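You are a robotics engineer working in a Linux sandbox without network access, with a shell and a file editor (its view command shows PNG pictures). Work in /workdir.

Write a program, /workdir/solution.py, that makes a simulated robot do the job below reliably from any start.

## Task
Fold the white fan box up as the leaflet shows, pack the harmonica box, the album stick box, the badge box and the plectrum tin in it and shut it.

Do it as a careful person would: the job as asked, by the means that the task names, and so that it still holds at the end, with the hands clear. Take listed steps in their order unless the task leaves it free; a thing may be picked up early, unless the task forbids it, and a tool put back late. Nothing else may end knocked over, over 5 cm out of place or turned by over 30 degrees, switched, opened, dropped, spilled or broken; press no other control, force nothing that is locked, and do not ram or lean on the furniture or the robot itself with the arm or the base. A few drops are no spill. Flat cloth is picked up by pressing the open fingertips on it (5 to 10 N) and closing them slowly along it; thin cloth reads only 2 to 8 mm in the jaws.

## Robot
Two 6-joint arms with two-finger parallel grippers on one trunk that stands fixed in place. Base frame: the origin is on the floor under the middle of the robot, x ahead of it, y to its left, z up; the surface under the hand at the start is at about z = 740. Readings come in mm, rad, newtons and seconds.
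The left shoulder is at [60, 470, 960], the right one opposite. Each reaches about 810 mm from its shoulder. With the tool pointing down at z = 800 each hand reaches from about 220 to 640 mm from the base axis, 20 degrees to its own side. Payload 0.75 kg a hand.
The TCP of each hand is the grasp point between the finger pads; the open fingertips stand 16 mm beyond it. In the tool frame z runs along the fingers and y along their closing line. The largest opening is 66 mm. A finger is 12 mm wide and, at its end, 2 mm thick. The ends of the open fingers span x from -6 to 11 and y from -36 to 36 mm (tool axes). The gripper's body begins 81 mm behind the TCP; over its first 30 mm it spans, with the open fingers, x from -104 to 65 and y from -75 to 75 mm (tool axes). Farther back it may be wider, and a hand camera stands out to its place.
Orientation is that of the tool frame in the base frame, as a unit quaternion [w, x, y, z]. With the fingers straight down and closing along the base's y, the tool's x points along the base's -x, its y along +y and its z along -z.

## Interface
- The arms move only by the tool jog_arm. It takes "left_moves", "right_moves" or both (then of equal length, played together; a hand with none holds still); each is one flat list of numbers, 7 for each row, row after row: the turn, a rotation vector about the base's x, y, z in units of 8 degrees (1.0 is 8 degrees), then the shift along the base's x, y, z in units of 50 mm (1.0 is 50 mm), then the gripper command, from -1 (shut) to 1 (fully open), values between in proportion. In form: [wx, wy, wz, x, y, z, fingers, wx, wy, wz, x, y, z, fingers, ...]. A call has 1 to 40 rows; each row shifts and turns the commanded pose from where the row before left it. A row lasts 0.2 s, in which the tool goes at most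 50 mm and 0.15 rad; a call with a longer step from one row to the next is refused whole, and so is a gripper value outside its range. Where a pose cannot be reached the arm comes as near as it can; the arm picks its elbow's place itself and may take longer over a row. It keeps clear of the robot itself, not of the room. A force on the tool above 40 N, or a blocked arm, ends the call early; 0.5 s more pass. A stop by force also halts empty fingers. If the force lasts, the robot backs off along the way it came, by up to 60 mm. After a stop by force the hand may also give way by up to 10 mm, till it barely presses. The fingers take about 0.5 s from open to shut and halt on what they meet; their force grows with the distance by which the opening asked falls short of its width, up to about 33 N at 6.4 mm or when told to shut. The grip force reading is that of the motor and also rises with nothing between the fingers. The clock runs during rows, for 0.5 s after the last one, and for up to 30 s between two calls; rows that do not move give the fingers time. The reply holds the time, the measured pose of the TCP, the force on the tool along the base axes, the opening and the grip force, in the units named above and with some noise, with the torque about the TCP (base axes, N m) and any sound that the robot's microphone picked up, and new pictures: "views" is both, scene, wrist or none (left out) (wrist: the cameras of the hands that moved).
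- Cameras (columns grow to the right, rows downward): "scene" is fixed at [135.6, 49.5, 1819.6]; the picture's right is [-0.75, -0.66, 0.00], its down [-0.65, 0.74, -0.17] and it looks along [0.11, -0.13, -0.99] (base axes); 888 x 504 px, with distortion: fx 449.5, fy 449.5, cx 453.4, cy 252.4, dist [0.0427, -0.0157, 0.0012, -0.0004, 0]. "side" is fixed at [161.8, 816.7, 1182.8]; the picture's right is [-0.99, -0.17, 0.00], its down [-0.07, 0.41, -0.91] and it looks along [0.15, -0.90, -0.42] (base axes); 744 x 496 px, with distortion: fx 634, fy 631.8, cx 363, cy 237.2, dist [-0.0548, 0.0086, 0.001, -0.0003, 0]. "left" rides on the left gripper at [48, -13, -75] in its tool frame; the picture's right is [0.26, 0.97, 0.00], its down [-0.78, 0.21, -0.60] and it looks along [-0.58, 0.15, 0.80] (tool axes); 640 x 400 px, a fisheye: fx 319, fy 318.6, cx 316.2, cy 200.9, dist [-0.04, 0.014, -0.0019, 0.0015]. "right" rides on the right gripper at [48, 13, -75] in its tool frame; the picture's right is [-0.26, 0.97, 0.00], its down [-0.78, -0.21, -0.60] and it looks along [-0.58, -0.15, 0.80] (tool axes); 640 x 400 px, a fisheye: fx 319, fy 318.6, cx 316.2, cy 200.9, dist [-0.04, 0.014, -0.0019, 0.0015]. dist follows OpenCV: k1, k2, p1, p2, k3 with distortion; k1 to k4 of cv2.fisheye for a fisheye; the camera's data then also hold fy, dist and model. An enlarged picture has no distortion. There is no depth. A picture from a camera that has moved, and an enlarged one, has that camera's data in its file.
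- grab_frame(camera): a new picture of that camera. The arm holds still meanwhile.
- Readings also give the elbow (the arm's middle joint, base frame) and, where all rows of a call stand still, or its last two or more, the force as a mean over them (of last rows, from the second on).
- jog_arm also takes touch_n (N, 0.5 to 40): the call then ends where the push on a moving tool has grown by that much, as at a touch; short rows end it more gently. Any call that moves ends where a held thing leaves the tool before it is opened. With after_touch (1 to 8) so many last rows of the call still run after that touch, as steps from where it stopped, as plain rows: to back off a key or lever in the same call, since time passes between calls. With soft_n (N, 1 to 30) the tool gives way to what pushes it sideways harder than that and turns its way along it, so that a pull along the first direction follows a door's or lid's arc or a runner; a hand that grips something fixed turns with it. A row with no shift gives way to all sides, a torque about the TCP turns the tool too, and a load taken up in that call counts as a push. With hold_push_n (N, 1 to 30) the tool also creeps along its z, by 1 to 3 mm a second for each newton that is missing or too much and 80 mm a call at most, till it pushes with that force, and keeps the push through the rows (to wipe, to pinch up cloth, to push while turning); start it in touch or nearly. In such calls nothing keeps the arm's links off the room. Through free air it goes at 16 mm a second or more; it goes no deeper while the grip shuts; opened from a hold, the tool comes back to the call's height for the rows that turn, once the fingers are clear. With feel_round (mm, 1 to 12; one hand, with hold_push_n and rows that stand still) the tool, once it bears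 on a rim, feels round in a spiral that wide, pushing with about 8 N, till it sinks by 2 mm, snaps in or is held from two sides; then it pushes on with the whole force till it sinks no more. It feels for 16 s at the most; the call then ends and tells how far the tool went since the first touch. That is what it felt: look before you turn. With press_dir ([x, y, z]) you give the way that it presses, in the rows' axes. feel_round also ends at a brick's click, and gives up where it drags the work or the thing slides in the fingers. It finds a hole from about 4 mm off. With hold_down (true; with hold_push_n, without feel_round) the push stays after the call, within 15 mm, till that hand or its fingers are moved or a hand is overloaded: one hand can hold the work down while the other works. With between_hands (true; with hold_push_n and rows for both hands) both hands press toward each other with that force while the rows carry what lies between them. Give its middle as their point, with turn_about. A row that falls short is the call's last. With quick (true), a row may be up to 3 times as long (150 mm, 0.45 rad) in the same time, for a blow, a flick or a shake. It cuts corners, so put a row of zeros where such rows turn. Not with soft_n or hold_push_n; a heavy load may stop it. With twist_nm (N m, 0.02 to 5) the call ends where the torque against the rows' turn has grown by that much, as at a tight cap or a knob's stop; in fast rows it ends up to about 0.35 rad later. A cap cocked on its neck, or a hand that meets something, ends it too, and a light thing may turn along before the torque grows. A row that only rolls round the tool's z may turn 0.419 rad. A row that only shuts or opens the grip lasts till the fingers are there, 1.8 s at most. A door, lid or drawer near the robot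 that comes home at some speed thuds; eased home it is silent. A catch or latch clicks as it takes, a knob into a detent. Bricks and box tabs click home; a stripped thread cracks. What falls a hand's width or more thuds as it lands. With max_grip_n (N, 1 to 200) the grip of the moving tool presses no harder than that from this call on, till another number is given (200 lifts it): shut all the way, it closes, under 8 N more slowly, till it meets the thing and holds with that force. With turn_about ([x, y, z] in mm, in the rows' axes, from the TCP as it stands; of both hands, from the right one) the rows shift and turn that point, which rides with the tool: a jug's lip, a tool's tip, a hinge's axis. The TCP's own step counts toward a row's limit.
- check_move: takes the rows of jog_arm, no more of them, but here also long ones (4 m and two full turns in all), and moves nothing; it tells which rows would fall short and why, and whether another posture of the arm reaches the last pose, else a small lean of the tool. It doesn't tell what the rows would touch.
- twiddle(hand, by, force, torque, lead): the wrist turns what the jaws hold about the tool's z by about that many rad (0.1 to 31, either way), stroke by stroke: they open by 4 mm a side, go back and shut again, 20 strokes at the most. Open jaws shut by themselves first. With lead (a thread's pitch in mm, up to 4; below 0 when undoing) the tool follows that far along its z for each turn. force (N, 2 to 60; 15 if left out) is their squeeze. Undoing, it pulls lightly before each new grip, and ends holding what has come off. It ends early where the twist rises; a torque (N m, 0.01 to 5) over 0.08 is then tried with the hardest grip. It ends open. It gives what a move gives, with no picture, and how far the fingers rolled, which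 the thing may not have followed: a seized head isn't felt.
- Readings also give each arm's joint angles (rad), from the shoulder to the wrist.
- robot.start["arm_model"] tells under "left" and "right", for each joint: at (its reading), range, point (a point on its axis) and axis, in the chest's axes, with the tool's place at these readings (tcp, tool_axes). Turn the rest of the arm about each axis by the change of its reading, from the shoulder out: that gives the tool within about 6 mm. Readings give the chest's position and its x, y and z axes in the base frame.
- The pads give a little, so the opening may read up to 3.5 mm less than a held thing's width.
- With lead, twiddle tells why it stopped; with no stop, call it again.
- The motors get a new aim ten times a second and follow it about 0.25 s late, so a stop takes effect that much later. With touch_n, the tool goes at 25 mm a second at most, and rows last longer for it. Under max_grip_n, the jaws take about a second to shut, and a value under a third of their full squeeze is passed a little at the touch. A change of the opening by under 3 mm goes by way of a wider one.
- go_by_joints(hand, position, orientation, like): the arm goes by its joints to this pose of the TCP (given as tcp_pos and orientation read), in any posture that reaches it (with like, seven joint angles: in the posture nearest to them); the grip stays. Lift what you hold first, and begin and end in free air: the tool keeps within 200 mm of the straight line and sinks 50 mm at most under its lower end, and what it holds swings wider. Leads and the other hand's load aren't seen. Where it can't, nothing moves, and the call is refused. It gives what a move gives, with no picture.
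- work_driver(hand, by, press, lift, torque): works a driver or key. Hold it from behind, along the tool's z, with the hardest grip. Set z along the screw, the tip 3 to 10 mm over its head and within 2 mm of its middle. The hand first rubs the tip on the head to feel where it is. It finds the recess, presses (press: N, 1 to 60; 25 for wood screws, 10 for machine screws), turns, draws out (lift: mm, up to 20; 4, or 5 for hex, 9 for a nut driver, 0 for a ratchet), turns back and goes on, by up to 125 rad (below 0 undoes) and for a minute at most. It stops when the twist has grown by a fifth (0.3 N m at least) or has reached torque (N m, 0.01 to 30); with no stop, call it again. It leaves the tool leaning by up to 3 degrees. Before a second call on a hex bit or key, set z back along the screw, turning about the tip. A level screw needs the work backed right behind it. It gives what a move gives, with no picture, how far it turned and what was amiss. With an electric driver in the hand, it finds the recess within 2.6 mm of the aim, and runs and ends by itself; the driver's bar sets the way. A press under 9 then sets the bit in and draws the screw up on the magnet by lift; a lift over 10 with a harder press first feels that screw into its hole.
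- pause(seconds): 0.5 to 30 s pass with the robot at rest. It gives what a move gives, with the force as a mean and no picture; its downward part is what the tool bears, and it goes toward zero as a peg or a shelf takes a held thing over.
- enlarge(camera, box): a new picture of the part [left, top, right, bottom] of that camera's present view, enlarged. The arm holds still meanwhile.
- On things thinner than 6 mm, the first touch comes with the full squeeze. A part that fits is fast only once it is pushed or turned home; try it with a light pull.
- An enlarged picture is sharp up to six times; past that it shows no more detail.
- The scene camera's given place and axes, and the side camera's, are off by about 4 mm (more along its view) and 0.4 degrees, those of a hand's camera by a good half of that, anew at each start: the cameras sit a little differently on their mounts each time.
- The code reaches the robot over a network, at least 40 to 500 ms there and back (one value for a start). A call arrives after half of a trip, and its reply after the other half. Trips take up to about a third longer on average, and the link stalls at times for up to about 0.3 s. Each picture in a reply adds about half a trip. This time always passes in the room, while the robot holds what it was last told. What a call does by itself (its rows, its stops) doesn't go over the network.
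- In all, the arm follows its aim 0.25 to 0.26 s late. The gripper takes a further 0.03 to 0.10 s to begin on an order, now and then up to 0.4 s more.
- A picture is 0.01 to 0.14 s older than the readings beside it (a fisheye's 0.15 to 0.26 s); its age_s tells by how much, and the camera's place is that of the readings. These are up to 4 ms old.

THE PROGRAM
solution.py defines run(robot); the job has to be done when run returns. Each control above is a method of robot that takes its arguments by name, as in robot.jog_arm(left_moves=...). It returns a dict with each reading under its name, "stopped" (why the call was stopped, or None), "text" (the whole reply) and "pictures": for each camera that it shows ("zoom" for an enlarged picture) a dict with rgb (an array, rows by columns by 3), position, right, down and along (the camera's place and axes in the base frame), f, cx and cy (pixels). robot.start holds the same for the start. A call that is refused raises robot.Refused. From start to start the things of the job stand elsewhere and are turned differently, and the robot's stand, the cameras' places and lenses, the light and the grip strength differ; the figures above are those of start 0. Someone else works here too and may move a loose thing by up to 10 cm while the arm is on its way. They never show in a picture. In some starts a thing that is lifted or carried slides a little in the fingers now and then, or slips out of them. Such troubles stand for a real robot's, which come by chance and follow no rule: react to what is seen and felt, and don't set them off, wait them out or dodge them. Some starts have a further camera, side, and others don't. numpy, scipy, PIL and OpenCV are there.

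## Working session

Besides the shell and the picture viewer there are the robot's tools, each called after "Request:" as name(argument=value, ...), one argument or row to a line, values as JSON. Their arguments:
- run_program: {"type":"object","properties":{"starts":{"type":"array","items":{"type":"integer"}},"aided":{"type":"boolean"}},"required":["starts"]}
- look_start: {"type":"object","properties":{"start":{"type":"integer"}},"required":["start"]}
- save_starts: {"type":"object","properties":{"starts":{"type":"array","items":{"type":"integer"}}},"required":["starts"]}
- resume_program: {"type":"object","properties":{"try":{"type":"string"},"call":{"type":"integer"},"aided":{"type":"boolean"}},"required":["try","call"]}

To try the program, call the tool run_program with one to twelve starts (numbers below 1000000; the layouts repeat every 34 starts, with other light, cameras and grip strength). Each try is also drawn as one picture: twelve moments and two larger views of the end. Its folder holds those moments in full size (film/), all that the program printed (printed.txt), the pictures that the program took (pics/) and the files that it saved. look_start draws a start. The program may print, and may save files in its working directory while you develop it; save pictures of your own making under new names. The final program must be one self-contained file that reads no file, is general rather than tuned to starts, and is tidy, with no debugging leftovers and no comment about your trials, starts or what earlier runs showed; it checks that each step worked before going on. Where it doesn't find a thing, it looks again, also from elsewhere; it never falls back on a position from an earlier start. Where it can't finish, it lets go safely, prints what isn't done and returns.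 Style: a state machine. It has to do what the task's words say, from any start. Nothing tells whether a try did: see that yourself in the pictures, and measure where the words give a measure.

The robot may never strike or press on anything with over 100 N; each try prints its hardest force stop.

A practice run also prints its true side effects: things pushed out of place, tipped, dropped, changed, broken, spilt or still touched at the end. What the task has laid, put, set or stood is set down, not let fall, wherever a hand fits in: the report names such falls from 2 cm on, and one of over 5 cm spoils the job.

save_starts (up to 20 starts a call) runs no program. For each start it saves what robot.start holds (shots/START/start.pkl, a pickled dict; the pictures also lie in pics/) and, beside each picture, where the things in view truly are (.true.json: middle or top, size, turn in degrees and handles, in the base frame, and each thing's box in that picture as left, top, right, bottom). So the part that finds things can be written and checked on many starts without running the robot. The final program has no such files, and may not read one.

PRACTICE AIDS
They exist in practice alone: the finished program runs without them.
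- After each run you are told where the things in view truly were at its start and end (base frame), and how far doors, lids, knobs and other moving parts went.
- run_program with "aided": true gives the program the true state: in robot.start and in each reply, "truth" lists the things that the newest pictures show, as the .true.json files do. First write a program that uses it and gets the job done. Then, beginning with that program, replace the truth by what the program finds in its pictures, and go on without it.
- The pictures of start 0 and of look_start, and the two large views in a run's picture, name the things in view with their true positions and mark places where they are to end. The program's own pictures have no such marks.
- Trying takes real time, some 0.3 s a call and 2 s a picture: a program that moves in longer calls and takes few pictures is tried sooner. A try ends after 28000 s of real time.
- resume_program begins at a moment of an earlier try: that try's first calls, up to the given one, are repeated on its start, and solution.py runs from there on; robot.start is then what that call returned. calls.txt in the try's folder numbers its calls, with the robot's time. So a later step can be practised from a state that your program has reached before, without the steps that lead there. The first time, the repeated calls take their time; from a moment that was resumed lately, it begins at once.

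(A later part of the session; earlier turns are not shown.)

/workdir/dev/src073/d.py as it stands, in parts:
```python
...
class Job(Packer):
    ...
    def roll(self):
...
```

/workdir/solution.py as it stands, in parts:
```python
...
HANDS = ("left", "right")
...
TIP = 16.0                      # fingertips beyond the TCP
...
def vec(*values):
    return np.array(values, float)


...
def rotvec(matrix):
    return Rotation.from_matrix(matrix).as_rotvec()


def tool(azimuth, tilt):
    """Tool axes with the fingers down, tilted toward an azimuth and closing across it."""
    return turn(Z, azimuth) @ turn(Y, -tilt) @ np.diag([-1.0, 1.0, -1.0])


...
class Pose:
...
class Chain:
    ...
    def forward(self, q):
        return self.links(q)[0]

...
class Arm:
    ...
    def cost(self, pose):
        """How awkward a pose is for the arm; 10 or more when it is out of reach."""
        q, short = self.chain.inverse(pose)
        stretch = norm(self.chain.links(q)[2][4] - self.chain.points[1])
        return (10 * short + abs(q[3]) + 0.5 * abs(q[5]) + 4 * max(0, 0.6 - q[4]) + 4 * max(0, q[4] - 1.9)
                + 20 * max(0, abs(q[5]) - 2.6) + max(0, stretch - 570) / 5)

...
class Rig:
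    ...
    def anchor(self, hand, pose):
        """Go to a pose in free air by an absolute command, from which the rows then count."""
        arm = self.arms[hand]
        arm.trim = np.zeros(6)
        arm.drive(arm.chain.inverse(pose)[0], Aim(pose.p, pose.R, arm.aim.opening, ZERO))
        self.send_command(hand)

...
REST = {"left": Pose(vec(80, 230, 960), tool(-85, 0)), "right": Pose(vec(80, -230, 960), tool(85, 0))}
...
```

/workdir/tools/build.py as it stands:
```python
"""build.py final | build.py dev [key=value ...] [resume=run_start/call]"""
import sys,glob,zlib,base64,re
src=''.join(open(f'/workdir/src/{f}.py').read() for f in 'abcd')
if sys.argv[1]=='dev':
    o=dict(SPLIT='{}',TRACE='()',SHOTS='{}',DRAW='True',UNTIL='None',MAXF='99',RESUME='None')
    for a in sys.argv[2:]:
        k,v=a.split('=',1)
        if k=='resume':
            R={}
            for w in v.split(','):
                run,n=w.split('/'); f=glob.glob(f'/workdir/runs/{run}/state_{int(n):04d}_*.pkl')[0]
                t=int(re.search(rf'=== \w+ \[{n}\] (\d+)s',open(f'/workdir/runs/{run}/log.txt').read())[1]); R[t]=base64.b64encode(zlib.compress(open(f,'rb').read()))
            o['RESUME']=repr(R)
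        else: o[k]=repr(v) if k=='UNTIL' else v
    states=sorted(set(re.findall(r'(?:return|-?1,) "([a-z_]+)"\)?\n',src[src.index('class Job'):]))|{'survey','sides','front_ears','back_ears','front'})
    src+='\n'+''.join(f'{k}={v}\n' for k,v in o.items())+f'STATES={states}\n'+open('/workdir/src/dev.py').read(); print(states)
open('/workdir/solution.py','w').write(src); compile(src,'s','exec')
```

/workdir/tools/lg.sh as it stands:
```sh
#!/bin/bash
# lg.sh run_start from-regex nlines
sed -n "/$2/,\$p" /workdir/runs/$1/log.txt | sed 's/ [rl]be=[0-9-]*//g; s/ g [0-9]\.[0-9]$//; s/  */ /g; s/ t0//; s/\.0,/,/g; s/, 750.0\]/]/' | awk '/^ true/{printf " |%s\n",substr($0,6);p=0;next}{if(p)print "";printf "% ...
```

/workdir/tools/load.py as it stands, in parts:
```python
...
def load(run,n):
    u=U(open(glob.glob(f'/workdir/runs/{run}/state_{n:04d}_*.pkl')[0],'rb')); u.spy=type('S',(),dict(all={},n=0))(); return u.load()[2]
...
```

```bash
cd /workdir; grep -E '^===|FAULT|STOP|heard|REFUSED' runs/073_start49/log.txt | cut -c1-150; tools/lg.sh 073_start49 '=== roll' 75 190 | grep -v 'clamp_side\|retire'
```

```text
=== survey [0] 0s
=== calibrate [5] 4s
=== plan [41] 82s
=== clear [41] 82s
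=== sides [67] 127s
=== front_ears [115] 230s
=== back_ears [124] 260s
=== front [137] 300s
=== roll [157] 352s
   heard: click, click
FAULT the front wall has sprung open again
=== clear [180] 424s
=== roll [185] 424s
=== lock [209] 503s
=== roll [210] 503s
=== lock [234] 580s
FAULT the tabs have not clicked into their slots
=== clear [250] 629s
=== lock [255] 629s
FAULT the tabs have not clicked into their slots
=== clear [271] 680s
=== lock [276] 680s
FAULT the tabs have not clicked into their slots
=== clear [292] 733s
=== lock [297] 733s
  STOP stopped in row 19 (right hand): the held thing left the tool; the commanded pose is now the measured one []
FAULT the tabs have not clicked into their slots
=== roll [157] 352s
[158] 359s roll_front:1073 r [ 6. -165.8 55. ] err [ 0. -0.3 0. ] F [-0.8 -1.1 1.9] w 42.7
[159] 364s roll_front:1074 r [ 8.7 -49.2 51.5] err [2.7 1.8 5. ] F [-2. -1.2 4.9] w 53.9
[165] look [400. -75.3] 1.3 s+=85 s-=89 fe+=88 fe-=88 be+=47 be-=62 front=89 top=71 inner=8 209/0.85 209/0.85 cpu 0.3 | [404, -71] 2.0 wt=72 iw=5 ls=88 fw=90 rfe=103 lfe=90 rs=85
[166] 390s roll_front:1081 l [-92.5 25.7 9.6] err [-1.7 0.3 1.5] F [-3.4 5.3 15. ] w 14.5
[166] 390s roll_front:1081 r [ 5.4 -52.4 24.3] err [-0.6 3.1 1.3] F [-1.5 -5.8 3.3] w 39.2
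[167] 393s roll_front:1085 r [ 4.6 -56.3 4.8] err [-1.4 2.2 -0.2] F [-1. -1.3 1.8] w 31.5
[168] 396s pinch_foot:1115 r [ 4. -65.7 5.3] err [-2. 2.8 0.3] F [1.3 4.9 0.7] w 13.4 g 15.4
 heard: click, click
[169] 401s seat_tabs:1123 r [ -4. -70.7 4.4] err [-10. -3.2 -13.6] F [1.1 2.7 8.5] w 9.3
[173] 413s free_front:1144 r [ 3. -65.7 87.8] err [-3. 1.8 -2.2] F [-0.2 0.5 -1.4] w 60.0
[176] look [403.3 -76.7] 0.7 s+=89 s-=89 fe+=90 fe-=90 be+=47 be-=46 front=85 top=48 inner=55 235/0.73 235/0.66 186/0.53 184/0.58 cpu 0.7 | [407, -72, 751.0] 1.0 lfe=90 ls=89 wt=82 fw=90 iw=
FAULT the front wall has sprung open again
=== clear [180] 424s
[181] look [403.4 -76.7] 0.7 s+=89 s-=89 fe+=90 fe-=90 be+=47 be-=45 front=85 top=50 inner=55 237/0.72 236/0.72 139/0.38 187/0.53 cpu 0.7 | [407, -72, 751.0] 1.0 lfe=90 ls=89 wt=82 fw=90 iw=
 find harmonica box 22 [501.8 363. 759.9] yaw 167 tilt [ 1.3 -0.5] | true [501, 370, 760.0] 167.0 0
 find album stick box 18 [ 238.1 -246.8 758. ] yaw 76 tilt [ 0.2 -0.2] | true [244, -244, 758.0] -103.0 0
 find badge box 18 [ 489.9 -318.6 757.7] yaw -2 tilt [1.1 0.4] | true [498, -313, 758.0] 179.0 0
 find plectrum tin 18 [316.3 314.1 758.2] yaw 1 tilt [-2.5 -1.5] | true [315, 319, 758.0] 5.0 0
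=== roll [185] 424s
[186] look [403.3 -76.7] 0.7 s+=89 s-=89 fe+=90 fe-=90 be+=47 be-=45 front=85 top=49 inner=55 239/0.73 237/0.72 139/0.38 187/0.53 cpu 0.8 | [407, -72, 751.0] 1.0 lfe=90 ls=89 wt=82 fw=90 iw=
[187] look [402.8 -76.7] 0.6 s+=88 s-=90 fe+=90 fe-=90 be+=47 be-=46 front=89 top=42 inner=46 269/0.84 270/0.84 cpu 0.4 | [407, -72, 751.0] 1.0 lfe=90 ls=89 wt=82 fw=90 iw=97
[188] 437s hold:912 l [ 1. 37. 15.] err [ 1. 2. -0.7] F [-1.2 2.5 1.5] w 30.0
[189] 439s hold:913 l [ 2.6 36.1 8.7] err [2.6 1.1 2. ] F [ 2.7 -2. 26.4] w 30.0
[190] look [403.5 -77. ] 0.8 s+=89 s-=89 fe+=90 fe-=90 be+=47 be-=45 front=89 top=44 inner=46 195/0.81 194/0.81 cpu 0.4 | [407, -73] 1.0 rs=89 ls=89 iw=97 fw=90 wt=82 rfe=90
[191] 446s roll_front:1073 r [ 4.8 -165. 55.3] err [-1.2 0.5 0.3] F [-1.5 -2.2 2. ] w 43.0
[192] 451s roll_front:1074 r [ 6.1 -51.6 43.3] err [ 0.1 -0.6 -3.2] F [-1.7 -2. -0.5] w 53.1
[198] look [399.4 -75.9] 1.1 s+=89 s-=89 fe+=88 fe-=88 be+=47 be-=45 front=88 top=72 inner=12 204/0.86 204/0.86 cpu 0.4 | [403, -71] 2.0 wt=82 iw=97 fw=90 ls=89 rfe=90 lfe=90 rs=89
[199] 476s roll_front:1081 l [-90.2 27. 9.8] err [-2.7 -0.3 1.7] F [-3.8 4.4 14.6] w 16.0
[199] 476s roll_front:1081 r [ 3.9 -57.1 19.4] err [-2.1 -1.6 -3.6] F [-2. -2.5 -0.2] w 36.7
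[200] 479s roll_front:1085 r [ 4.2 -59.5 4.5] err [-1.8 -1. -0.5] F [-3.1 -4. 6.4] w 30.7
[201] 482s pinch_foot:1115 r [ 6.3 -66.9 4.8] err [ 0.3 1.6 -0.2] F [ 4.2 4.1 -0.3] w 8.8 g 12.2
[202] 488s seat_tabs:1123 r [ -4.3 -70. 4.3] err [-10.3 -2.5 -13.7] F [ 2.2 2.8 10.2] w 9.2
[206] 499s free_front:1144 r [ 2.8 -66. 87.3] err [-3.2 1.5 -2.7] F [-0.1 0.3 -0.9] w 60.0
[209] look [403.9 -77.7] 0.9 s+=89 s-=89 fe+=90 fe-=90 be+=47 be-=45 front=85 top=77 inner=79 236/0.66 237/0.66 187/0.53 187/0.53 cpu 0.7 | [407, -73, 751.0] 1.0 lfe=90 ls=89 wt=85 fw=90 iw=
=== lock [209] 503s
[210] look [403.7 -77.7] 0.9 s+=89 s-=89 fe+=90 fe-=90 be+=47 be-=46 front=85 top=58 inner=63 232/0.65 232/0.65 142/0.39 185/0.49 cpu 0.7 | [407, -73, 751.0] 1.0 lfe=90 ls=89 wt=85 fw=90 iw=
=== roll [210] 503s
[211] look [403.7 -77.7] 0.9 s+=89 s-=89 fe+=90 fe-=90 be+=47 be-=46 front=85 top=52 inner=58 232/0.65 232/0.65 142/0.39 185/0.53 cpu 0.8 | [407, -73, 751.0] 1.0 lfe=90 ls=89 wt=85 fw=90 iw=
[212] look [403.3 -77.7] 0.8 s+=89 s-=90 fe+=90 fe-=90 be+=47 be-=46 front=89 top=42 inner=47 268/0.75 270/0.85 cpu 0.4 | [407, -73, 751.0] 1.0 lfe=90 ls=89 wt=85 fw=90 iw=94
[213] 514s hold:912 l [ 1.7 36.2 15.4] err [ 1.7 1.2 -0.3] F [-3. 1.6 0.8] w 30.1
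[214] 516s hold:913 l [ 4.8 35.3 9.1] err [4.8 0.3 2.4] F [ 6. -7.5 26.3] w 30.3
[215] look [403.7 -77.3] 1.0 s+=89 s-=89 fe+=90 fe-=90 be+=47 be-=46 front=89 top=44 inner=46 189/0.80 189/0.80 cpu 0.4 | [407, -73] 2.0 rs=89 ls=89 iw=94 fw=90 wt=85 rfe=90
[216] 523s roll_front:1073 r [ 4.6 -164.3 54.9] err [-1.4 1.2 -0.1] F [-1.9 -1.4 0.4] w 43.7
[217] 528s roll_front:1074 r [ 5.3 -51.4 43.4] err [-0.7 -0.4 -3.1] F [-2.2 -0.9 0.6] w 53.8
[223] look [399.1 -75. ] 1.3 s+=89 s-=90 fe+=88 fe-=88 be+=47 be-=46 front=88 top=72 inner=13 206/0.87 205/0.86 cpu 0.4 | [403, -70] 2.0 wt=85 iw=94 fw=90 ls=89 rfe=90 lfe=90 rs=89
[224] 552s roll_front:1081 l [-89.6 26. 9.8] err [-2.6 -0.2 1.7] F [-2.9 3.6 14.2] w 15.4
[224] 552s roll_front:1081 r [ 2.7 -57.6 19.1] err [-3.3 -2.1 -3.9] F [-1.7 -2.6 0.8] w 36.9
[225] 555s roll_front:1085 r [ 3.9 -61. 4.4] err [-2.1 -2.5 -0.6] F [-4.2 -4.8 5.9] w 30.4
[226] 558s pinch_foot:1115 r [ 6. -67.1 4.9] err [ 0. 1.4 -0.1] F [ 3.5 4.7 -0.3] w 8.7 g 10.6
[227] 564s seat_tabs:1123 r [ -4.2 -70.5 4.2] err [-10.2 -3. -13.8] F [ 2.1 2.7 13.2] w 9.2
```

```bash
cd /workdir; grep -E '^===|FAULT|heard|REFUSED' runs/073_start41/log.txt | cut -c1-150 | head -30; tools/lg.sh 073_start41 '=== clear' 14 200;  tools/lg.sh 073_start41 '=== pack' 42 260 | grep -v 'retire'
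```

```text
=== survey [0] 0s
=== calibrate [5] 4s
=== plan [41] 60s
=== clear [41] 60s
=== sides [50] 60s
=== front_ears [86] 123s
=== back_ears [95] 148s
=== front [108] 182s
=== roll [128] 226s
   heard: click, click
=== lock [147] 281s
=== tuck [151] 291s
=== wings [162] 330s
=== back [206] 406s
=== pack [225] 464s
FAULT a hand fell short of its aim
=== pack [242] 487s
FAULT the left hand is not where it was sent
=== pack [258] 509s
FAULT a hand fell short of its aim
=== pack [274] 530s
FAULT a hand fell short of its aim
=== pack [290] 551s
FAULT a hand fell short of its aim
=== pack [306] 573s
FAULT the fingers do not get round the harmonica box
=== pack [323] 595s
FAULT a hand fell short of its aim
=== pack [339] 616s
FAULT a hand fell short of its aim
=== clear [41] 60s
[42] look [361.5 -28.1] 0.1 338/0.89 338/0.89 cpu 0.2 | [359, -27] 0.0 
 find harmonica box 22 [222.6 306.9 759.7] yaw 99 tilt [-0.8 -0. ] | true [221, 310, 760.0] -81.0 0
 find album stick box 18 [ 431.7 -357.7 757.9] yaw 88 tilt [-0.2 -1.2] | true [428, -358, 758.0] -93.0 0
 find badge box 18 [ 251.3 -367.9 757.9] yaw 85 tilt [-0.2 -0.9] | true [247, -367, 758.0] 174.0 0
 find plectrum tin 18 [478.5 351.9 758.3] yaw -0 tilt [-2.8 -1. ] | true [479, 354, 758.0] -131.0 0
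=== sides [50] 60s
[51] look [361.5 -28.1] 0.1 338/0.89 338/0.89 cpu 0.2 | [359, -27] 0.0 
[52] 68s hold:912 l [ 2.6 38. 14.2] err [ 2.6 3. -1.3] F [-2. 1.7 1. ] w 50.3
[53] 69s hold:913 l [ 4.1 36.6 8.6] err [4.1 1.6 2.1] F [ 4.3 -6.5 27.1] w 50.0
[54] look [361.9 -29.3] 0.1 302/0.89 302/0.89 cpu 0.2 | [359, -28] 0.0 
[55] 73s bring:936 l [ -5.4 -11.8 8.3] err [3.3 4.1 1.8] F [ 1.3 0.7 25.5] w 49.8
[56] look [355.6 -77.2] 1.2 307/0.89 307/0.89 cpu 0.2 | [353, -77] 1.0 
[57] 76s bring:936 l [-11.8 29.7 8.1] err [-4.8 -1.4 1.5] F [-0.6 -0.1 28.8] w 50.6
=== pack [225] 464s
[226] look [392.5 -79.3] -0.6 back=15 flap=48 298/0.68 299/0.68 cpu 0.3 | [389, -77] -1.0 llw=89 lfe=90 ls=89 lf=47 wt=82 fw=90 iw=97
 find harmonica box 22 [222.5 307. 759.7] yaw 99 tilt [-0.8 -0. ] | true [221, 310, 760.0] -81.0 0
 find album stick box 18 [ 431.6 -357.7 757.9] yaw 88 tilt [-0.2 -1.1] | true [428, -358, 758.0] -93.0 0
 find badge box 18 [ 251.2 -367.9 757.9] yaw 85 tilt [-0.2 -1.1] | true [247, -367, 758.0] 174.0 0
 find plectrum tin 18 [478.4 351.9 758.3] yaw 0 tilt [-2.8 -1. ] | true [479, 354, 758.0] -131.0 0
 find harmonica box 22 [222.5 307. 759.7] yaw 99 tilt [-0.8 -0. ] | true [221, 310, 760.0] -81.0 0
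[232] 474s pick:1379 l [-217.1 303.7 111.1] err [ 0.5 1.3 -1.1] F [ 0. -0.5 0.9] w 65.8
[234] 476s pick:1381 l [-165.9 321.5 88.1] err [-1. -1.4 0.1] F [-2.2 1.7 0.6] w 65.8
 sight harmonica box 22 [221. 308.3 759.8] yaw 99 tilt [0. 0.2] | true [221, 310, 760.0] -81.0 0
 STOP None ["left hand out of reach, approached as far as the arm can: row 5 (row 5: the arm would meet the robot's body; short by 6.0 mm and 0.0 rad)"]
[236] 478s pick:1392 l [-172.1 364.8 41.2] err [ 0.1 -0.7 7.7] F [-0.5 1. 0.9] w 54.0
 STOP None ["left hand out of reach, approached as far as the arm can: row 1 (row 1: the arm would meet the robot's body; short by 7.0 mm and 0.0 rad)"]
[237] 479s pick:1393 l [-171.1 365.9 33.5] err [ 3. -11.2 25.4] F [ 0. -0.1 0.6] w 54.0
FAULT a hand fell short of its aim
[238] 481s recover:1579 l [-165.3 344.7 82.5] err [ 4.2 -11. 26.2] F [ 0.8 0.5 -1.5] w 66.1
=== pack [242] 487s
[243] look [392.5 -79.4] -0.6 back=15 flap=48 297/0.68 297/0.68 cpu 0.3 | [389, -77] -1.0 llw=89 lfe=90 ls=89 lf=47 wt=82 fw=90 iw=97
 find harmonica box 22 [222.5 307. 759.7] yaw 99 tilt [-0.8 -0. ] | true [221, 310, 760.0] -81.0 0
 find album stick box 18 [ 431.6 -357.7 757.9] yaw 88 tilt [-0.2 -1.1] | true [428, -358, 758.0] -93.0 0
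 find badge box 18 [ 251.2 -367.9 757.9] yaw 85 tilt [-0.2 -1. ] | true [247, -367, 758.0] 174.0 0
 find plectrum tin 18 [478.4 352. 758.3] yaw 0 tilt [-2.7 -1. ] | true [479, 354, 758.0] -131.0 0
 find harmonica box 22 [222.5 307. 759.7] yaw 99 tilt [-0.8 -0. ] | true [221, 310, 760.0] -81.0 0
[249] 496s pick:1379 l [-216.7 300.9 111.1] err [ 1. -1.4 -1.2] F [-0.3 -0.4 1.2] w 66.1
[251] 498s pick:1381 l [-165.8 322.3 90.4] err [-0.8 -0.6 2.3] F [-0.6 2.1 -0.8] w 66.1
 sight harmonica box 22 [220.8 309.4 758.5] yaw 99 tilt [0.1 0.1] | true [221, 310, 760.0] -81.0 0
 STOP None ["left hand out of reach, approached as far as the arm can: row 4 (row 4: the arm would meet the robot's body; short by 5.0 mm and 0.0 rad)"]
[253] 500s pick:1392 l [-173.3 370.8 48.7] err [-0.8 4.2 16.5] F [0.4 2.2 0.6] w 54.2
FAULT the left hand is not where it was sent
[254] 502s recover:1579 l [-172.3 366.8 88.6] err [-0.7 6.3 17.2] F [ 0.1 0.5 -2. ] w 66.0
=== pack [258] 509s
[259] look [392.5 -79.4] -0.6 back=15 flap=48 298/0.68 296/0.68 cpu 0.3 | [389, -77] -1.0 llw=89 lfe=90 ls=89 lf=47 wt=82 fw=90 iw=97
 find harmonica box 22 [222.5 307. 759.7] yaw 99 tilt [-0.8 -0. ] | true [221, 310, 760.0] -81.0 0
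 find album stick box 18 [ 431.6 -357.7 757.9] yaw 88 tilt [-0.2 -1.1] | true [428, -358, 758.0] -93.0 0
 find badge box 18 [ 251.2 -367.9 757.9] yaw 85 tilt [-0.2 -1.1] | true [247, -367, 758.0] 174.0 0
 find plectrum tin 18 [478.4 352. 758.3] yaw -0 tilt [-2.8 -1. ] | true [479, 354, 758.0] -131.0 0
 find harmonica box 22 [222.5 307. 759.7] yaw 99 tilt [-0.8 -0. ] | true [221, 310, 760.0] -81.0 0
[265] 518s pick:1379 l [-217.7 301.6 111.6] err [ 0.1 -0.7 -0.6] F [0.8 0. 1.8] w 66.0
```

```bash
cd /workdir; grep -E '^===|FAULT|heard|REFUSED' runs/073_start36/log.txt | cut -c1-150 | tail -32;  tools/lg.sh 073_start36 '=== back \[' 30 230 | grep -v 'retire\|fold_back\|grip_front\|raise_by'; grep -E 'choose_parking|sight plec|find plec' runs/073_start36/log.txt | head -16
```

```text
REFUSED go_by_joints it found no way there; nothing moved
FAULT go_by_joints was refused: it found no way there; nothing moved
=== clear [175] 333s
=== roll [180] 333s
REFUSED go_by_joints it found no way there; nothing moved
FAULT go_by_joints was refused: it found no way there; nothing moved
=== clear [201] 387s
=== roll [206] 387s
=== lock [230] 452s
   heard: click, click
=== tuck [234] 461s
=== wings [245] 495s
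=== back [291] 578s
FAULT the flap is not folded
=== clear [314] 637s
=== back [319] 637s
FAULT the flap is not folded
=== clear [337] 681s
=== back [342] 681s
=== pack [356] 721s
=== pack [379] 753s
=== pack [402] 784s
=== pack [425] 811s
FAULT the plectrum tin does not stay where it was seen
=== pack [456] 850s
FAULT the plectrum tin does not stay where it was seen
=== pack [487] 888s
FAULT the plectrum tin does not stay where it was seen
=== pack [518] 926s
FAULT the plectrum tin does not stay where it was seen
=== pack [549] 964s
FAULT the plectrum tin does not stay where it was seen
=== back [291] 578s
[294] look [404.9 -94.3] 0.0 199/0.60 199/0.60 cpu 0.2 | [405, -93, 751.0] 0.0 ls=89 lfe=90 llw=94 wt=88 fw=89 iw=91 rfe=90
[297] look [404.8 -94.5] -0.0 177/0.75 178/0.75 cpu 0.2 | [404, -93] 0.0 iw=92 fw=90 wt=88 lfe=90 rfe=90 ls=89 rs=89
[305] 627s free_front:1144 r [ 0. -70.3 89.6] err [-0.2 -3. -0.4] F [-0.5 0.3 -1.6] w 60.3
[310] look [404.4 -99.8] -0.3 back=9 215/0.53 221/0.61 205/0.50 220/0.62 cpu 0.4 | [404, -97] 0.0 llw=89 ls=89 lfe=90 lf=46 wt=87 fw=89 iw=92 rfe=90
FAULT the flap is not folded
=== clear [314] 637s
[315] look [404.4 -99.8] -0.3 back=9 224/0.63 225/0.64 cpu 0.2 | [404, -97] 0.0 llw=89 ls=89 lfe=90 lf=46 wt=87 fw=89 iw=92 rfe=90
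 find harmonica box 22 [497.1 244. 759.7] yaw 2 tilt [ 1.5 -0.3] | true [495, 247, 760.0] 1.0 0
 find album stick box 18 [ 589.7 -450.6 757.9] yaw 8 tilt [0.8 0.4] | true [593, -449, 758.0] -171.0 0
 find badge box 18 [ 379.6 -465. 758. ] yaw 117 tilt [0.5 0.2] | true [382, -465, 758.0] 117.0 0
 find plectrum tin 18 [625.2 215.6 758.3] yaw -0 tilt [-3.4 -4.4] | true [624, 221, 758.0] -57.0 0
=== back [319] 637s
[320] look [404.4 -99.8] -0.3 back=9 226/0.63 225/0.63 cpu 0.2 | [404, -97] 0.0 llw=89 ls=89 lfe=90 lf=46 wt=87 fw=89 iw=92 rfe=90
   find plectrum tin 18 [367.1 168.3 758.3] yaw 90 tilt [-1.2 -4.1] | true [365.0, 171.0, 758.0] -11.0 0
   find plectrum tin 18 [367.1 168.3 758.3] yaw 90 tilt [-1.2 -4.1] | true [365.0, 171.0, 758.0] -11.0 0
   sight plectrum tin 18 [366.2 168.6 756.8] yaw 45 tilt [-5.8 -5.7] | true [365.0, 171.0, 758.0] -11.0 0
   choose_parking plectrum tin 18 [625.  217.9 758.2] yaw -0 tilt [0. 0.] | true [365.0, 171.0, 758.0] -11.0 0
   find plectrum tin 18 [625.6 215.3 758.3] yaw 90 tilt [-3.4 -4.4] | true [625.0, 221.0, 758.0] -57.0 0
   find plectrum tin 18 [625.2 215.7 758.3] yaw 45 tilt [-3.4 -4.4] | true [624.0, 221.0, 758.0] -57.0 0
   find plectrum tin 18 [625.3 215.6 758.3] yaw -0 tilt [-3.4 -4.3] | true [624.0, 221.0, 758.0] -57.0 0
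   find plectrum tin 18 [625.2 215.6 758.3] yaw -0 tilt [-3.4 -4.4] | true [624.0, 221.0, 758.0] -57.0 0
   find plectrum tin 18 [625.3 215.6 758.3] yaw -0 tilt [-3.4 -4.4] | true [624.0, 221.0, 758.0] -57.0 0
   find plectrum tin 18 [625.3 215.6 758.3] yaw -0 tilt [-3.4 -4.4] | true [624.0, 221.0, 758.0] -57.0 0
   find plectrum tin 18 [625.3 215.6 758.3] yaw -0 tilt [-3.4 -4.4] | true [624.0, 221.0, 758.0] -57.0 0
   find plectrum tin 18 [625.3 215.6 758.3] yaw -0 tilt [-3.4 -4.4] | true [624.0, 221.0, 758.0] -57.0 0
   find plectrum tin 18 [625.2 215.6 758.3] yaw -0 tilt [-3.4 -4.4] | true [624.0, 221.0, 758.0] -57.0 0
   find plectrum tin 18 [625.3 215.6 758.3] yaw -0 tilt [-3.4 -4.4] | true [624.0, 221.0, 758.0] -57.0 0
   sight plectrum tin 18 None | true [624.0, 221.0, 758.0] -57.0 0
   sight plectrum tin 18 None | true [624.0, 221.0, 758.0] -57.0 0
```

```bash
cd /workdir
cat tools/load.py; tools/lg.sh 073_start36 '=== pack \[425' 24 200; ls runs/073_start36/pics | grep -E '^4[2-4]'; ls runs/073_start36 | grep state
```

```text
"""offline: load(run, n) -> job ; view(run, job, n, cam)"""
import sys,glob,json,os,numpy as np,cv2
os.makedirs('/tmp/off',exist_ok=True); os.chdir('/tmp/off')
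src=''.join(open(f'/workdir/src/{f}.py').read() for f in 'abcd')+'\nSPLIT={};TRACE=();SHOTS={};DRAW=False;UNTIL=None;MAXF=9;RESUME=None;STATES=[]\n'+open('/workdir/src/dev.py').read()
exec(src)
def load(run,n):
    u=U(open(glob.glob(f'/workdir/runs/{run}/state_{n:04d}_*.pkl')[0],'rb')); u.spy=type('S',(),dict(all={},n=0))(); return u.load()[2]
def pic(run,name):
    f=glob.glob(f'/workdir/runs/{run}/pics/{name}.png')[0]; d=json.load(open(f[:-4]+'.json')); d['rgb']=cv2.imread(f)[:,:,::-1].copy(); return d
=== pack [425] 811s
[426] look [ 404.7 -109.9] -0.2 back=10 flap=45 223/0.62 223/0.62 cpu 0.2 | [404, -107] 0.0 ls=89 lfe=90 llw=89 wt=86 lf=48 fw=89 iw=93 l=-1 rfe=90
 find harmonica box 22 [408.6 -66.9 760. ] yaw 180 tilt [ 0.4 -0.3] | true [408, -66, 763.0] 0.0 0
 find album stick box 18 [ 403.7 -123. 758. ] yaw 90 tilt [-1.1 -0.3] | true [403, -124, 761.0] -90.0 0
 find badge box 18 [ 355.7 -120.4 757.9] yaw 89 tilt [-0.1 -0.1] | true [355, -120, 761.0] 90.0 0
 find plectrum tin 18 [625.2 215.6 758.3] yaw -0 tilt [-3.4 -4.4] | true [624, 221, 758.0] -57.0 0
 find plectrum tin 18 [625.3 215.6 758.3] yaw -0 tilt [-3.4 -4.4] | true [624, 221, 758.0] -57.0 0
[432] 819s pick:1379 l [127. 375.1 117.1] err [ 0.8 1.7 -1.8] F [ 0.8 -0.6 1.7] w 64.6
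[434] 820s pick:1381 l [143.1 318.9 89.6] err [-3.4 -1.8 -0.2] F [-3.4 2.2 0.5] w 64.6
 sight plectrum tin 18 None | true [624, 221, 758.0] -57.0 0
 sight plectrum tin 18 None | true [624, 221, 758.0] -57.0 0
[436] 822s retire:881 l [146.6 316.8 128.4] err [ 0.2 -3.9 -1.6] F [-0.4 -0.6 -1.7] w 64.6
 find plectrum tin 18 [625.2 215.6 758.3] yaw -0 tilt [-3.4 -4.4] | true [624, 221, 758.0] -57.0 0
[439] 829s pick:1379 l [128.1 375.6 119.6] err [1.7 2. 0.6] F [ 1.4 -1. 0.6] w 64.6
[441] 831s pick:1381 l [144.2 318.8 87.6] err [-2.2 -2. -2.2] F [-2.1 2.5 1.1] w 64.6
 sight plectrum tin 18 None | true [624, 221, 758.0] -57.0 0
 sight plectrum tin 18 None | true [624, 221, 758.0] -57.0 0
[443] 833s retire:881 l [144.6 317.9 130.4] err [-1.8 -2.9 0.4] F [-0.7 -0.1 -2.1] w 64.6
 find plectrum tin 18 [625.3 215.6 758.3] yaw -0 tilt [-3.4 -4.4] | true [624, 221, 758.0] -57.0 0
[446] 840s pick:1379 l [125. 375.2 119.6] err [-1.3 1.5 0.7] F [ 1.4 -0.5 1.7] w 64.6
[448] 842s pick:1381 l [146.1 320.5 89.7] err [-0.3 -0.3 -0. ] F [-2.4 1.7 1.5] w 64.6
 sight plectrum tin 18 None | true [624, 221, 758.0] -57.0 0
 sight plectrum tin 18 None | true [624, 221, 758.0] -57.0 0
[450] 844s retire:881 l [147.9 319.7 128.9] err [ 1.5 -1.1 -1.1] F [-0.7 0.3 -2.5] w 64.6
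420_zoom.json
420_zoom.png
421_left.json
421_left.png
428_zoom.json
428_zoom.png
429_zoom.json
429_zoom.png
430_zoom.json
430_zoom.png
431_zoom.json
431_zoom.png
432_zoom.json
432_zoom.png
433_zoom.json
433_zoom.png
434_zoom.json
434_zoom.png
436_right.json
436_right.png
438_right.json
438_right.png
444_zoom.json
444_zoom.png
445_right.json
445_right.png
state_0000_survey.pkl
state_0005_calibrate.pkl
state_0041_clear.pkl
state_0041_plan.pkl
state_0067_sides.pkl
state_0117_front_ears.pkl
state_0124_back_ears.pkl
state_0137_front.pkl
state_0157_roll.pkl
state_0175_clear.pkl
state_0180_roll.pkl
state_0201_clear.pkl
state_0206_roll.pkl
state_0230_lock.pkl
state_0234_tuck.pkl
state_0245_wings.pkl
state_0291_back.pkl
state_0314_clear.pkl
state_0319_back.pkl
state_0337_clear.pkl
state_0342_back.pkl
state_0356_pack.pkl
state_0379_pack.pkl
state_0402_pack.pkl
state_0425_pack.pkl
state_0456_pack.pkl
state_0487_pack.pkl
state_0518_pack.pkl
state_0549_pack.pkl
```

View /workdir/runs/073_start36/look0310.jpg

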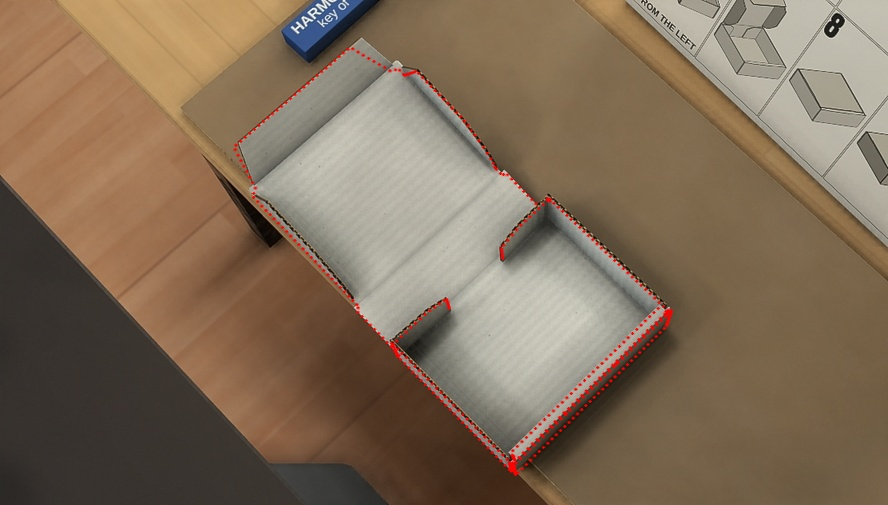

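```bash
cd /workdir; ls runs/073_start36/pics | grep left.png | tr '\n' ' '; ls runs/073_start36/pics | wc -l; cat tools/sheet.py
```

```text
000_left.png 007_left.png 010_left.png 012_left.png 015_left.png 017_left.png 020_left.png 022_left.png 062_left.png 064_left.png 072_left.png 412_left.png 414_left.png 421_left.png 483_left.png 485_left.png 491_left.png 493_left.png 498_left.png 500_left.png 515_left.png 517_left.png 522_left.png 524_left.png 530_left.png 532_left.png 547_left.png 549_left.png 554_left.png 556_left.png 561_left.png 563_left.png 579_left.png 581_left.png 586_left.png 588_left.png 593_left.png 595_left.png 611_left.png 613_left.png 618_left.png 620_left.png 625_left.png 627_left.png 442
import sys,cv2,numpy as np
def sheet(files,out,cols=2,w=888,label=True):
    ims=[]
    for f in files:
        im=cv2.imread(f); 
        im=cv2.resize(im,(w,int(im.shape[0]*w/im.shape[1])),interpolation=cv2.INTER_AREA if w<im.shape[1] else cv2.INTER_CUBIC)
        if label: cv2.putText(im,f.split('/')[-1][:-4],(5,18),0,0.6,(0,255,255),2)
        ims.append(im)
    h=max(i.shape[0] for i in ims)
    ims=[np.vstack([i,np.zeros((h-i.shape[0],w,3),np.uint8)]) for i in ims]
    while len(ims)%cols: ims.append(np.zeros((h,w,3),np.uint8))
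    cv2.imwrite(out,np.vstack([np.hstack(ims[i:i+cols]) for i in range(0,len(ims),cols)]))
if __name__=='__main__':
    sheet(sys.argv[4:],sys.argv[1],int(sys.argv[2]),int(sys.argv[3]))
```

```bash
cd /workdir; P=runs/073_start36/pics; python3 tools/sheet.py /tmp/s.png 2 560 $P/483_left.png $P/485_left.png $P/062_left.png $P/064_left.png
```

```text
(no output)
```

View /tmp/s.png

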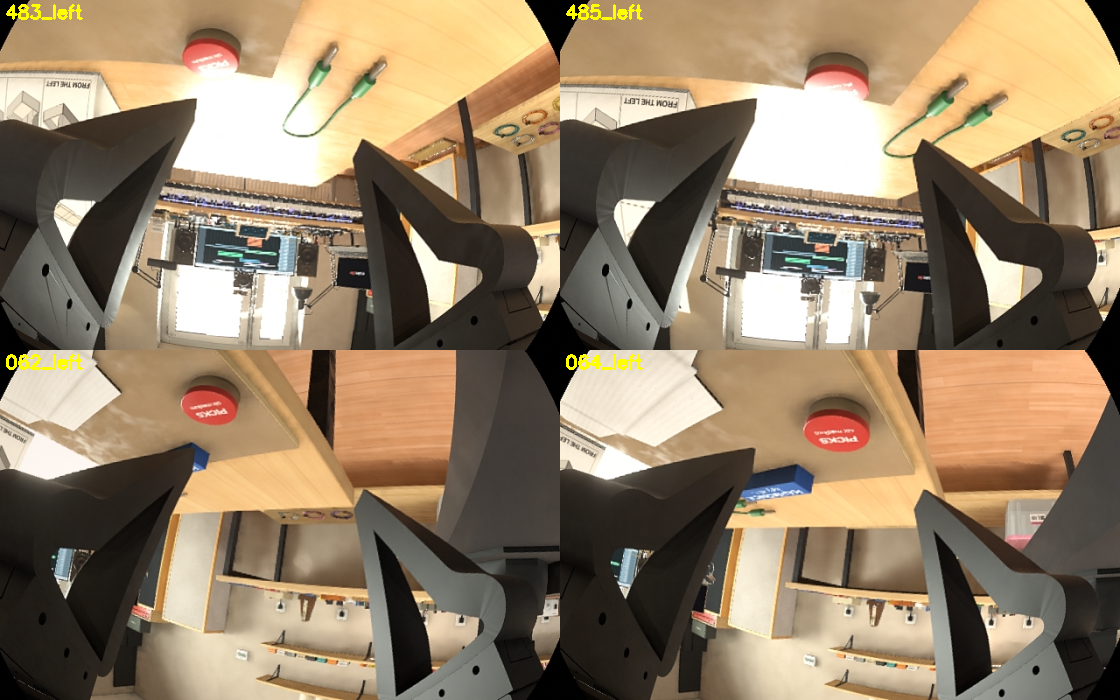

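```bash
cd /workdir
python3 tools/build.py dev >/dev/null; cat >> solution.py <<'E'

def HOOK(J):
    rig = J.rig
    for h in HANDS: rig.anchor(h, REST[h])
    def chk(hand, poses):
        arm = rig.arms[hand]; before = arm.chain.forward(arm.command); rows = []
        for after in poses:
            shift = after.p - before.p - TIP * (after.R - before.R)[:, 2]
            rows += [*(rotvec(after.R @ before.R.T) / np.radians(8)), *(shift / 50), 1]; before = after
        return rig.robot.check_move(**{hand + '_moves': rows})
    first = True
    for az in (99, -81):
        for tilt in (13, 25, 37):
            p = vec(221, 310, 757); R = tool(az, tilt)
            r = chk('left', [Pose(p + 130 * Z, R), Pose(p, R)])
            if first: print(r.keys()); first = False
            print(az, tilt, 'cost', round(rig.arms['left'].cost(Pose(p, R)), 1), r['text'])
    for hand, s in (('left', 1), ('right', -1)):
      for az, tilt in ((-90, 25), (90, 25), (90, 0), (0, 0), (180, 0)):
        if hand == 'right' and tilt: continue
        print(hand, az, tilt)
        for y in range(150, 451, 50):
            line = ''
            for x in range(180, 281, 20):
                p = vec(x, s * y, 757); R = tool(az, tilt)
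                t = chk(hand, [Pose(vec(330, s * y, 900), R), Pose(vec(x, s * y, 900), R), Pose(p, R)])['text']
                m = re.search(r'row 3: ([^)]*)', t)
                line += ' %-6s' % (('body' if 'body' in m[1] else m[1][:6]) if m else '.')
            print(y, line)
E
```

```text
(no output)
```

Request:
run_program(
  starts=[41],
  aided=true,
)

```text
start 41: the program ran to its end; ended at 45 s after 344 calls; force stops 0; side effects: none; picture: runs/074_start41/film.png
truly, at the start (base frame, mm): white fan box middle [359.0, -27.0, 750.0], turned 0.0 degrees; harmonica box middle [221.0, 310.0, 760.0], turned -81.0 degrees; white fan box inside top [359.0, -26.0, 752.0], turned 0.0 degrees; album stick box middle [428.0, -358.0, 758.0], turned -93.0 degrees; badge box middle [247.0, -367.0, 758.0], turned 174.0 degrees; plectrum tin middle [479.0, 354.0, 758.0], turned -131.0 degrees; white fan box front wall middle [359.0, -125.0, 750.0], turned to -0.0 degrees (shut 90.0, open 0.0); white fan box wall top middle [358.0, -153.0, 750.0], turned to -0.0 degrees (shut 90.0, open 0.0); white fan box inner wall middle [358.0, -182.0, 750.0], turned to -0.0 degrees (shut 90.0, open 0.0); white fan box left front ear middle [244.0, -124.0, 750.0], turned to -0.0 degrees (shut 90.0, open 0.0); white fan box left side middle [244.0, -27.0, 750.0], turned to 0.0 degrees (shut 90.0, open 0.0); white fan box right front ear middle [473.0, -125.0, 750.0], turned to -0.0 degrees (shut 90.0, open 0.0); packing project board middle [344.0, 32.0, 744.0], turned -90.0 degrees; white fan box right side middle [474.0, -28.0, 750.0], turned to 0.0 degrees (shut 90.0, open 0.0); white fan box lid middle [360.0, 162.0, 750.0], turned to 0.0 degrees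 (shut 90.0, open 0.0); white fan box left lid wing middle [256.0, 165.0, 750.0], turned to 0.0 degrees (shut 90.0, open 0.0)
truly, at the end (base frame, mm): white fan box middle [359.0, -27.0, 750.0], turned 0.0 degrees; harmonica box middle [221.0, 310.0, 760.0], turned -81.0 degrees; white fan box inside top [359.0, -26.0, 752.0], turned 0.0 degrees; album stick box middle [428.0, -358.0, 758.0], turned -93.0 degrees; badge box middle [247.0, -367.0, 758.0], turned 174.0 degrees; plectrum tin middle [479.0, 354.0, 758.0], turned -131.0 degrees; white fan box left front ear middle [244.0, -124.0, 750.0], turned to -0.0 degrees (shut 90.0, open 0.0); white fan box left lid wing middle [256.0, 165.0, 750.0], turned to 0.0 degrees (shut 90.0, open 0.0); white fan box left back ear middle [245.0, 70.0, 750.0], turned to 0.0 degrees (shut 90.0, open 0.0); white fan box left side middle [244.0, -27.0, 750.0], turned to 0.0 degrees (shut 90.0, open 0.0); white fan box inner wall middle [358.0, -182.0, 750.0], turned to -0.0 degrees (shut 90.0, open 0.0); white fan box wall top middle [358.0, -153.0, 750.0], turned to -0.0 degrees (shut 90.0, open 0.0); white fan box lid flap middle [360.0, 249.0, 750.0], turned to 0.0 degrees (shut 90.0, open 0.0); white fan box front wall middle [359.0, -125.0, 750.0], turned to -0.0 degrees (shut 90.0, open 0.0); white fan box lid middle [360.0, 162.0, 750.0], turned to 0.0 degrees (shut 90.0, open 0.0); white fan box back wall middle [359.0, 70.0, 750.0], turned to -0.0 degrees (shut 90.0, open 0.0)
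truly, parts that move: white fan box front wall turns from 90 (shut) to 0 (open) degrees: -0 at the start, -0 to -0 on the way, -0 at the end; white fan box wall top turns from 90 (shut) to 0 (open) degrees: -0 at the start, -0 to -0 on the way, -0 at the end; white fan box inner wall turns from 90 (shut) to 0 (open) degrees: -0 at the start, -0 to -0 on the way, -0 at the end; white fan box left front ear turns from 90 (shut) to 0 (open) degrees: -0 at the start, -0 to -0 on the way, -0 at the end; white fan box left side turns from 90 (shut) to 0 (open) degrees: 0 at the start, 0 to 0 on the way, 0 at the end; white fan box right front ear turns from 90 (shut) to 0 (open) degrees: -0 at the start, -0 to -0 on the way, -0 at the end; white fan box right side turns from 90 (shut) to 0 (open) degrees: 0 at the start, 0 to 0 on the way, 0 at the end; white fan box lid turns from 90 (shut) to 0 (open) degrees: 0 at the start, 0 to 0 on the way, 0 at the end
 body   body   .      .     
400  .      body   body   body   .      .     
450  .      body   body   body   .      .     
left 90 25
150  body   body   body   .      .      .     
200  body   body   body   .      .      .     
250  body   body   body   .      .      .     
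300  body   body   body   .      .      .     
350  body   body   body   .      .      .     
400  body   body   body   .      .      .     
450  .      body   body   body   .      .     
left 90 0
150  body   body   body   .      .      .     
200  body   body   body   .      .      .     
250  body   body   body   .      .      .     
300  body   body   body   .      .      .     
350  body   body   body   .      .      .     
400  body   body   body   body   .      .     
450  .      body   body   body   .      .     
left 0 0
150  body   body   .      .      .      .     
200  body   body   .      .      .      .     
250  body   body   .      .      .      .     
300  body   body   .      .      .      .     
350  body   body   .      .      .      .     
400  body   body   .      .      .      .     
450  body   body   body   .      .      .     
left 180 0
150  body   body   .      .      .      .     
200  body   body   .      .      .      .     
250  body   body   .      .      .      .     
300  body   body   .      .      .      .     
350  body   body   .      .      .      .     
400  body   body   body   body   body   .     
450  body   body   body   body   body   .     
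right 90 0
150  body   body   body   .      .      .     
200  body   body   body   .      .      .     
250  body   body   body   .      .      .     
300  body   body   body   .      .      .     
350  body   body   body   .      .      .     
400  body   body   body   .      .      .     
450  .      body   body   body   .      .     
right 0 0
150  body   body   .      .      .      .     
200  body   body   .      .      .      .     
250  body   body   .      .      .      .     
300  body   body   .      .      .      .     
350  body   body   .      .      .      .     
400  body   body   .      .      .      .     
450  body   body   body   .      .      .     
right 180 0
150  body   body   .      .      .      .     
200  body   body   .      .      .      .     
250  body   body   .      .      .      .     
300  body   body   .      .      .      .     
350  body   body   .      .      .      .     
400  body   body   body   body   body   .     
450  body   body   body   body   body   .
```

```bash
cd /workdir; head -20 runs/074_start41/printed.txt | cut -c1-420; python3 - <<'E'
import pickle,glob,json,numpy as np
rows=[]
for d in sorted(glob.glob('shots/*'),key=lambda s:int(s.split('/')[1])):
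    f=glob.glob(d+'/pics/*scene.true.json') or glob.glob(d+'/*scene.true.json')
    if not f: continue
    t=json.load(open(f[0])); t=t if isinstance(t,list) else t.get('things',t)
    b=[x for x in t if x['name']=='white fan box'][0]
    out=[(x['name'][:5],[round(v) for v in x['centre'][:2]],round(x['yaw'])) for x in t if x['name'] in('harmonica box','album stick box','badge box','plectrum tin') and x['centre'][0]<262]
    if out: print(d,b['centre'][:2],out)
E
```

```text
dict_keys(['stopped', 'text', 'left hand would fall short', 'truth', 'pictures'])
99 13 cost 6.2 left hand would fall short: row 1, 2 (row 1: joint 6 at its end (1 is at the shoulder); short by 31.0 mm and 0.524 rad; no clear posture reaches the last pose from here; it does with the tool turned by [-0.087, 0.506, 0.122] rad about the base axes)
99 25 cost 8.4 left hand would fall short: row 1, 2 (row 1: joint 6 at its end (1 is at the shoulder); short by 29.0 mm and 0.471 rad; no clear posture reaches the last pose from here; it does with the tool turned by [-0.419, 0.279, 0.157] rad about the base axes)
99 37 cost 9.6 left hand would fall short: row 1, 2 (row 1: joint 6 at its end (1 is at the shoulder); short by 27.0 mm and 0.454 rad; no clear posture reaches the last pose from here; it does with the tool turned by [-0.035, 0.209, 0.157] rad about the base axes)
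-81 13 cost 4.6 left hand would fall short: row 2 (row 2: the arm would meet the robot's body; short by 69.0 mm and 0.0 rad; no clear posture reaches the last pose from here; it does with the tool turned by [-0.087, 0.506, -0.122] rad about the base axes)
-81 25 cost 7.6 left hand would fall short: row 2 (row 2: the arm would meet the robot's body; short by 72.0 mm and 0.0 rad; no clear posture reaches the last pose from here; it does with the tool turned by [-0.07, 0.471, -0.227] rad about the base axes)
-81 37 cost 180.0 left hand would fall short: row 2 (row 2: the arm would meet the robot's body; short by 76.0 mm and 0.0 rad; no clear posture reaches the last pose from here; it does with the tool turned by [-0.07, 0.419, -0.314] rad about the base axes)
left -90 25
150  body   body   body   body   .      .     
200  body   body   body   body   .      .     
250  body   body   body   body   .      .     
300  body   body   body   body   .      .     
350  body   body   body   body   .      .     
400  .      body   body   body   .      .     
450  .      body   body   body   .      .     
left 90 25
150  body   body   body   .      .      .     
200  body   body   body   .      .      .     
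250  body   body   body   .      .      .     
300  body   body   body   .      .      .     
shots/6 [362.0, -29.0] [('plect', [258, 391], 39)]
shots/7 [359.0, -27.0] [('harmo', [221, 310], -81), ('badge', [247, -367], 174)]
shots/10 [412.0, -79.0] [('badge', [258, -253], 36)]
shots/11 [362.0, -129.0] [('plect', [259, 216], -91)]
shots/15 [404.0, -12.0] [('album', [244, -244], -103)]
shots/16 [352.0, -26.0] [('badge', [217, -307], 101)]
shots/20 [409.0, -128.0] [('album', [260, -356], 163)]
shots/27 [412.0, -29.0] [('album', [256, -239], 57)]
shots/28 [408.0, -24.0] [('plect', [246, 251], -91)]
shots/29 [369.0, -29.0] [('album', [248, -231], -94)]
```

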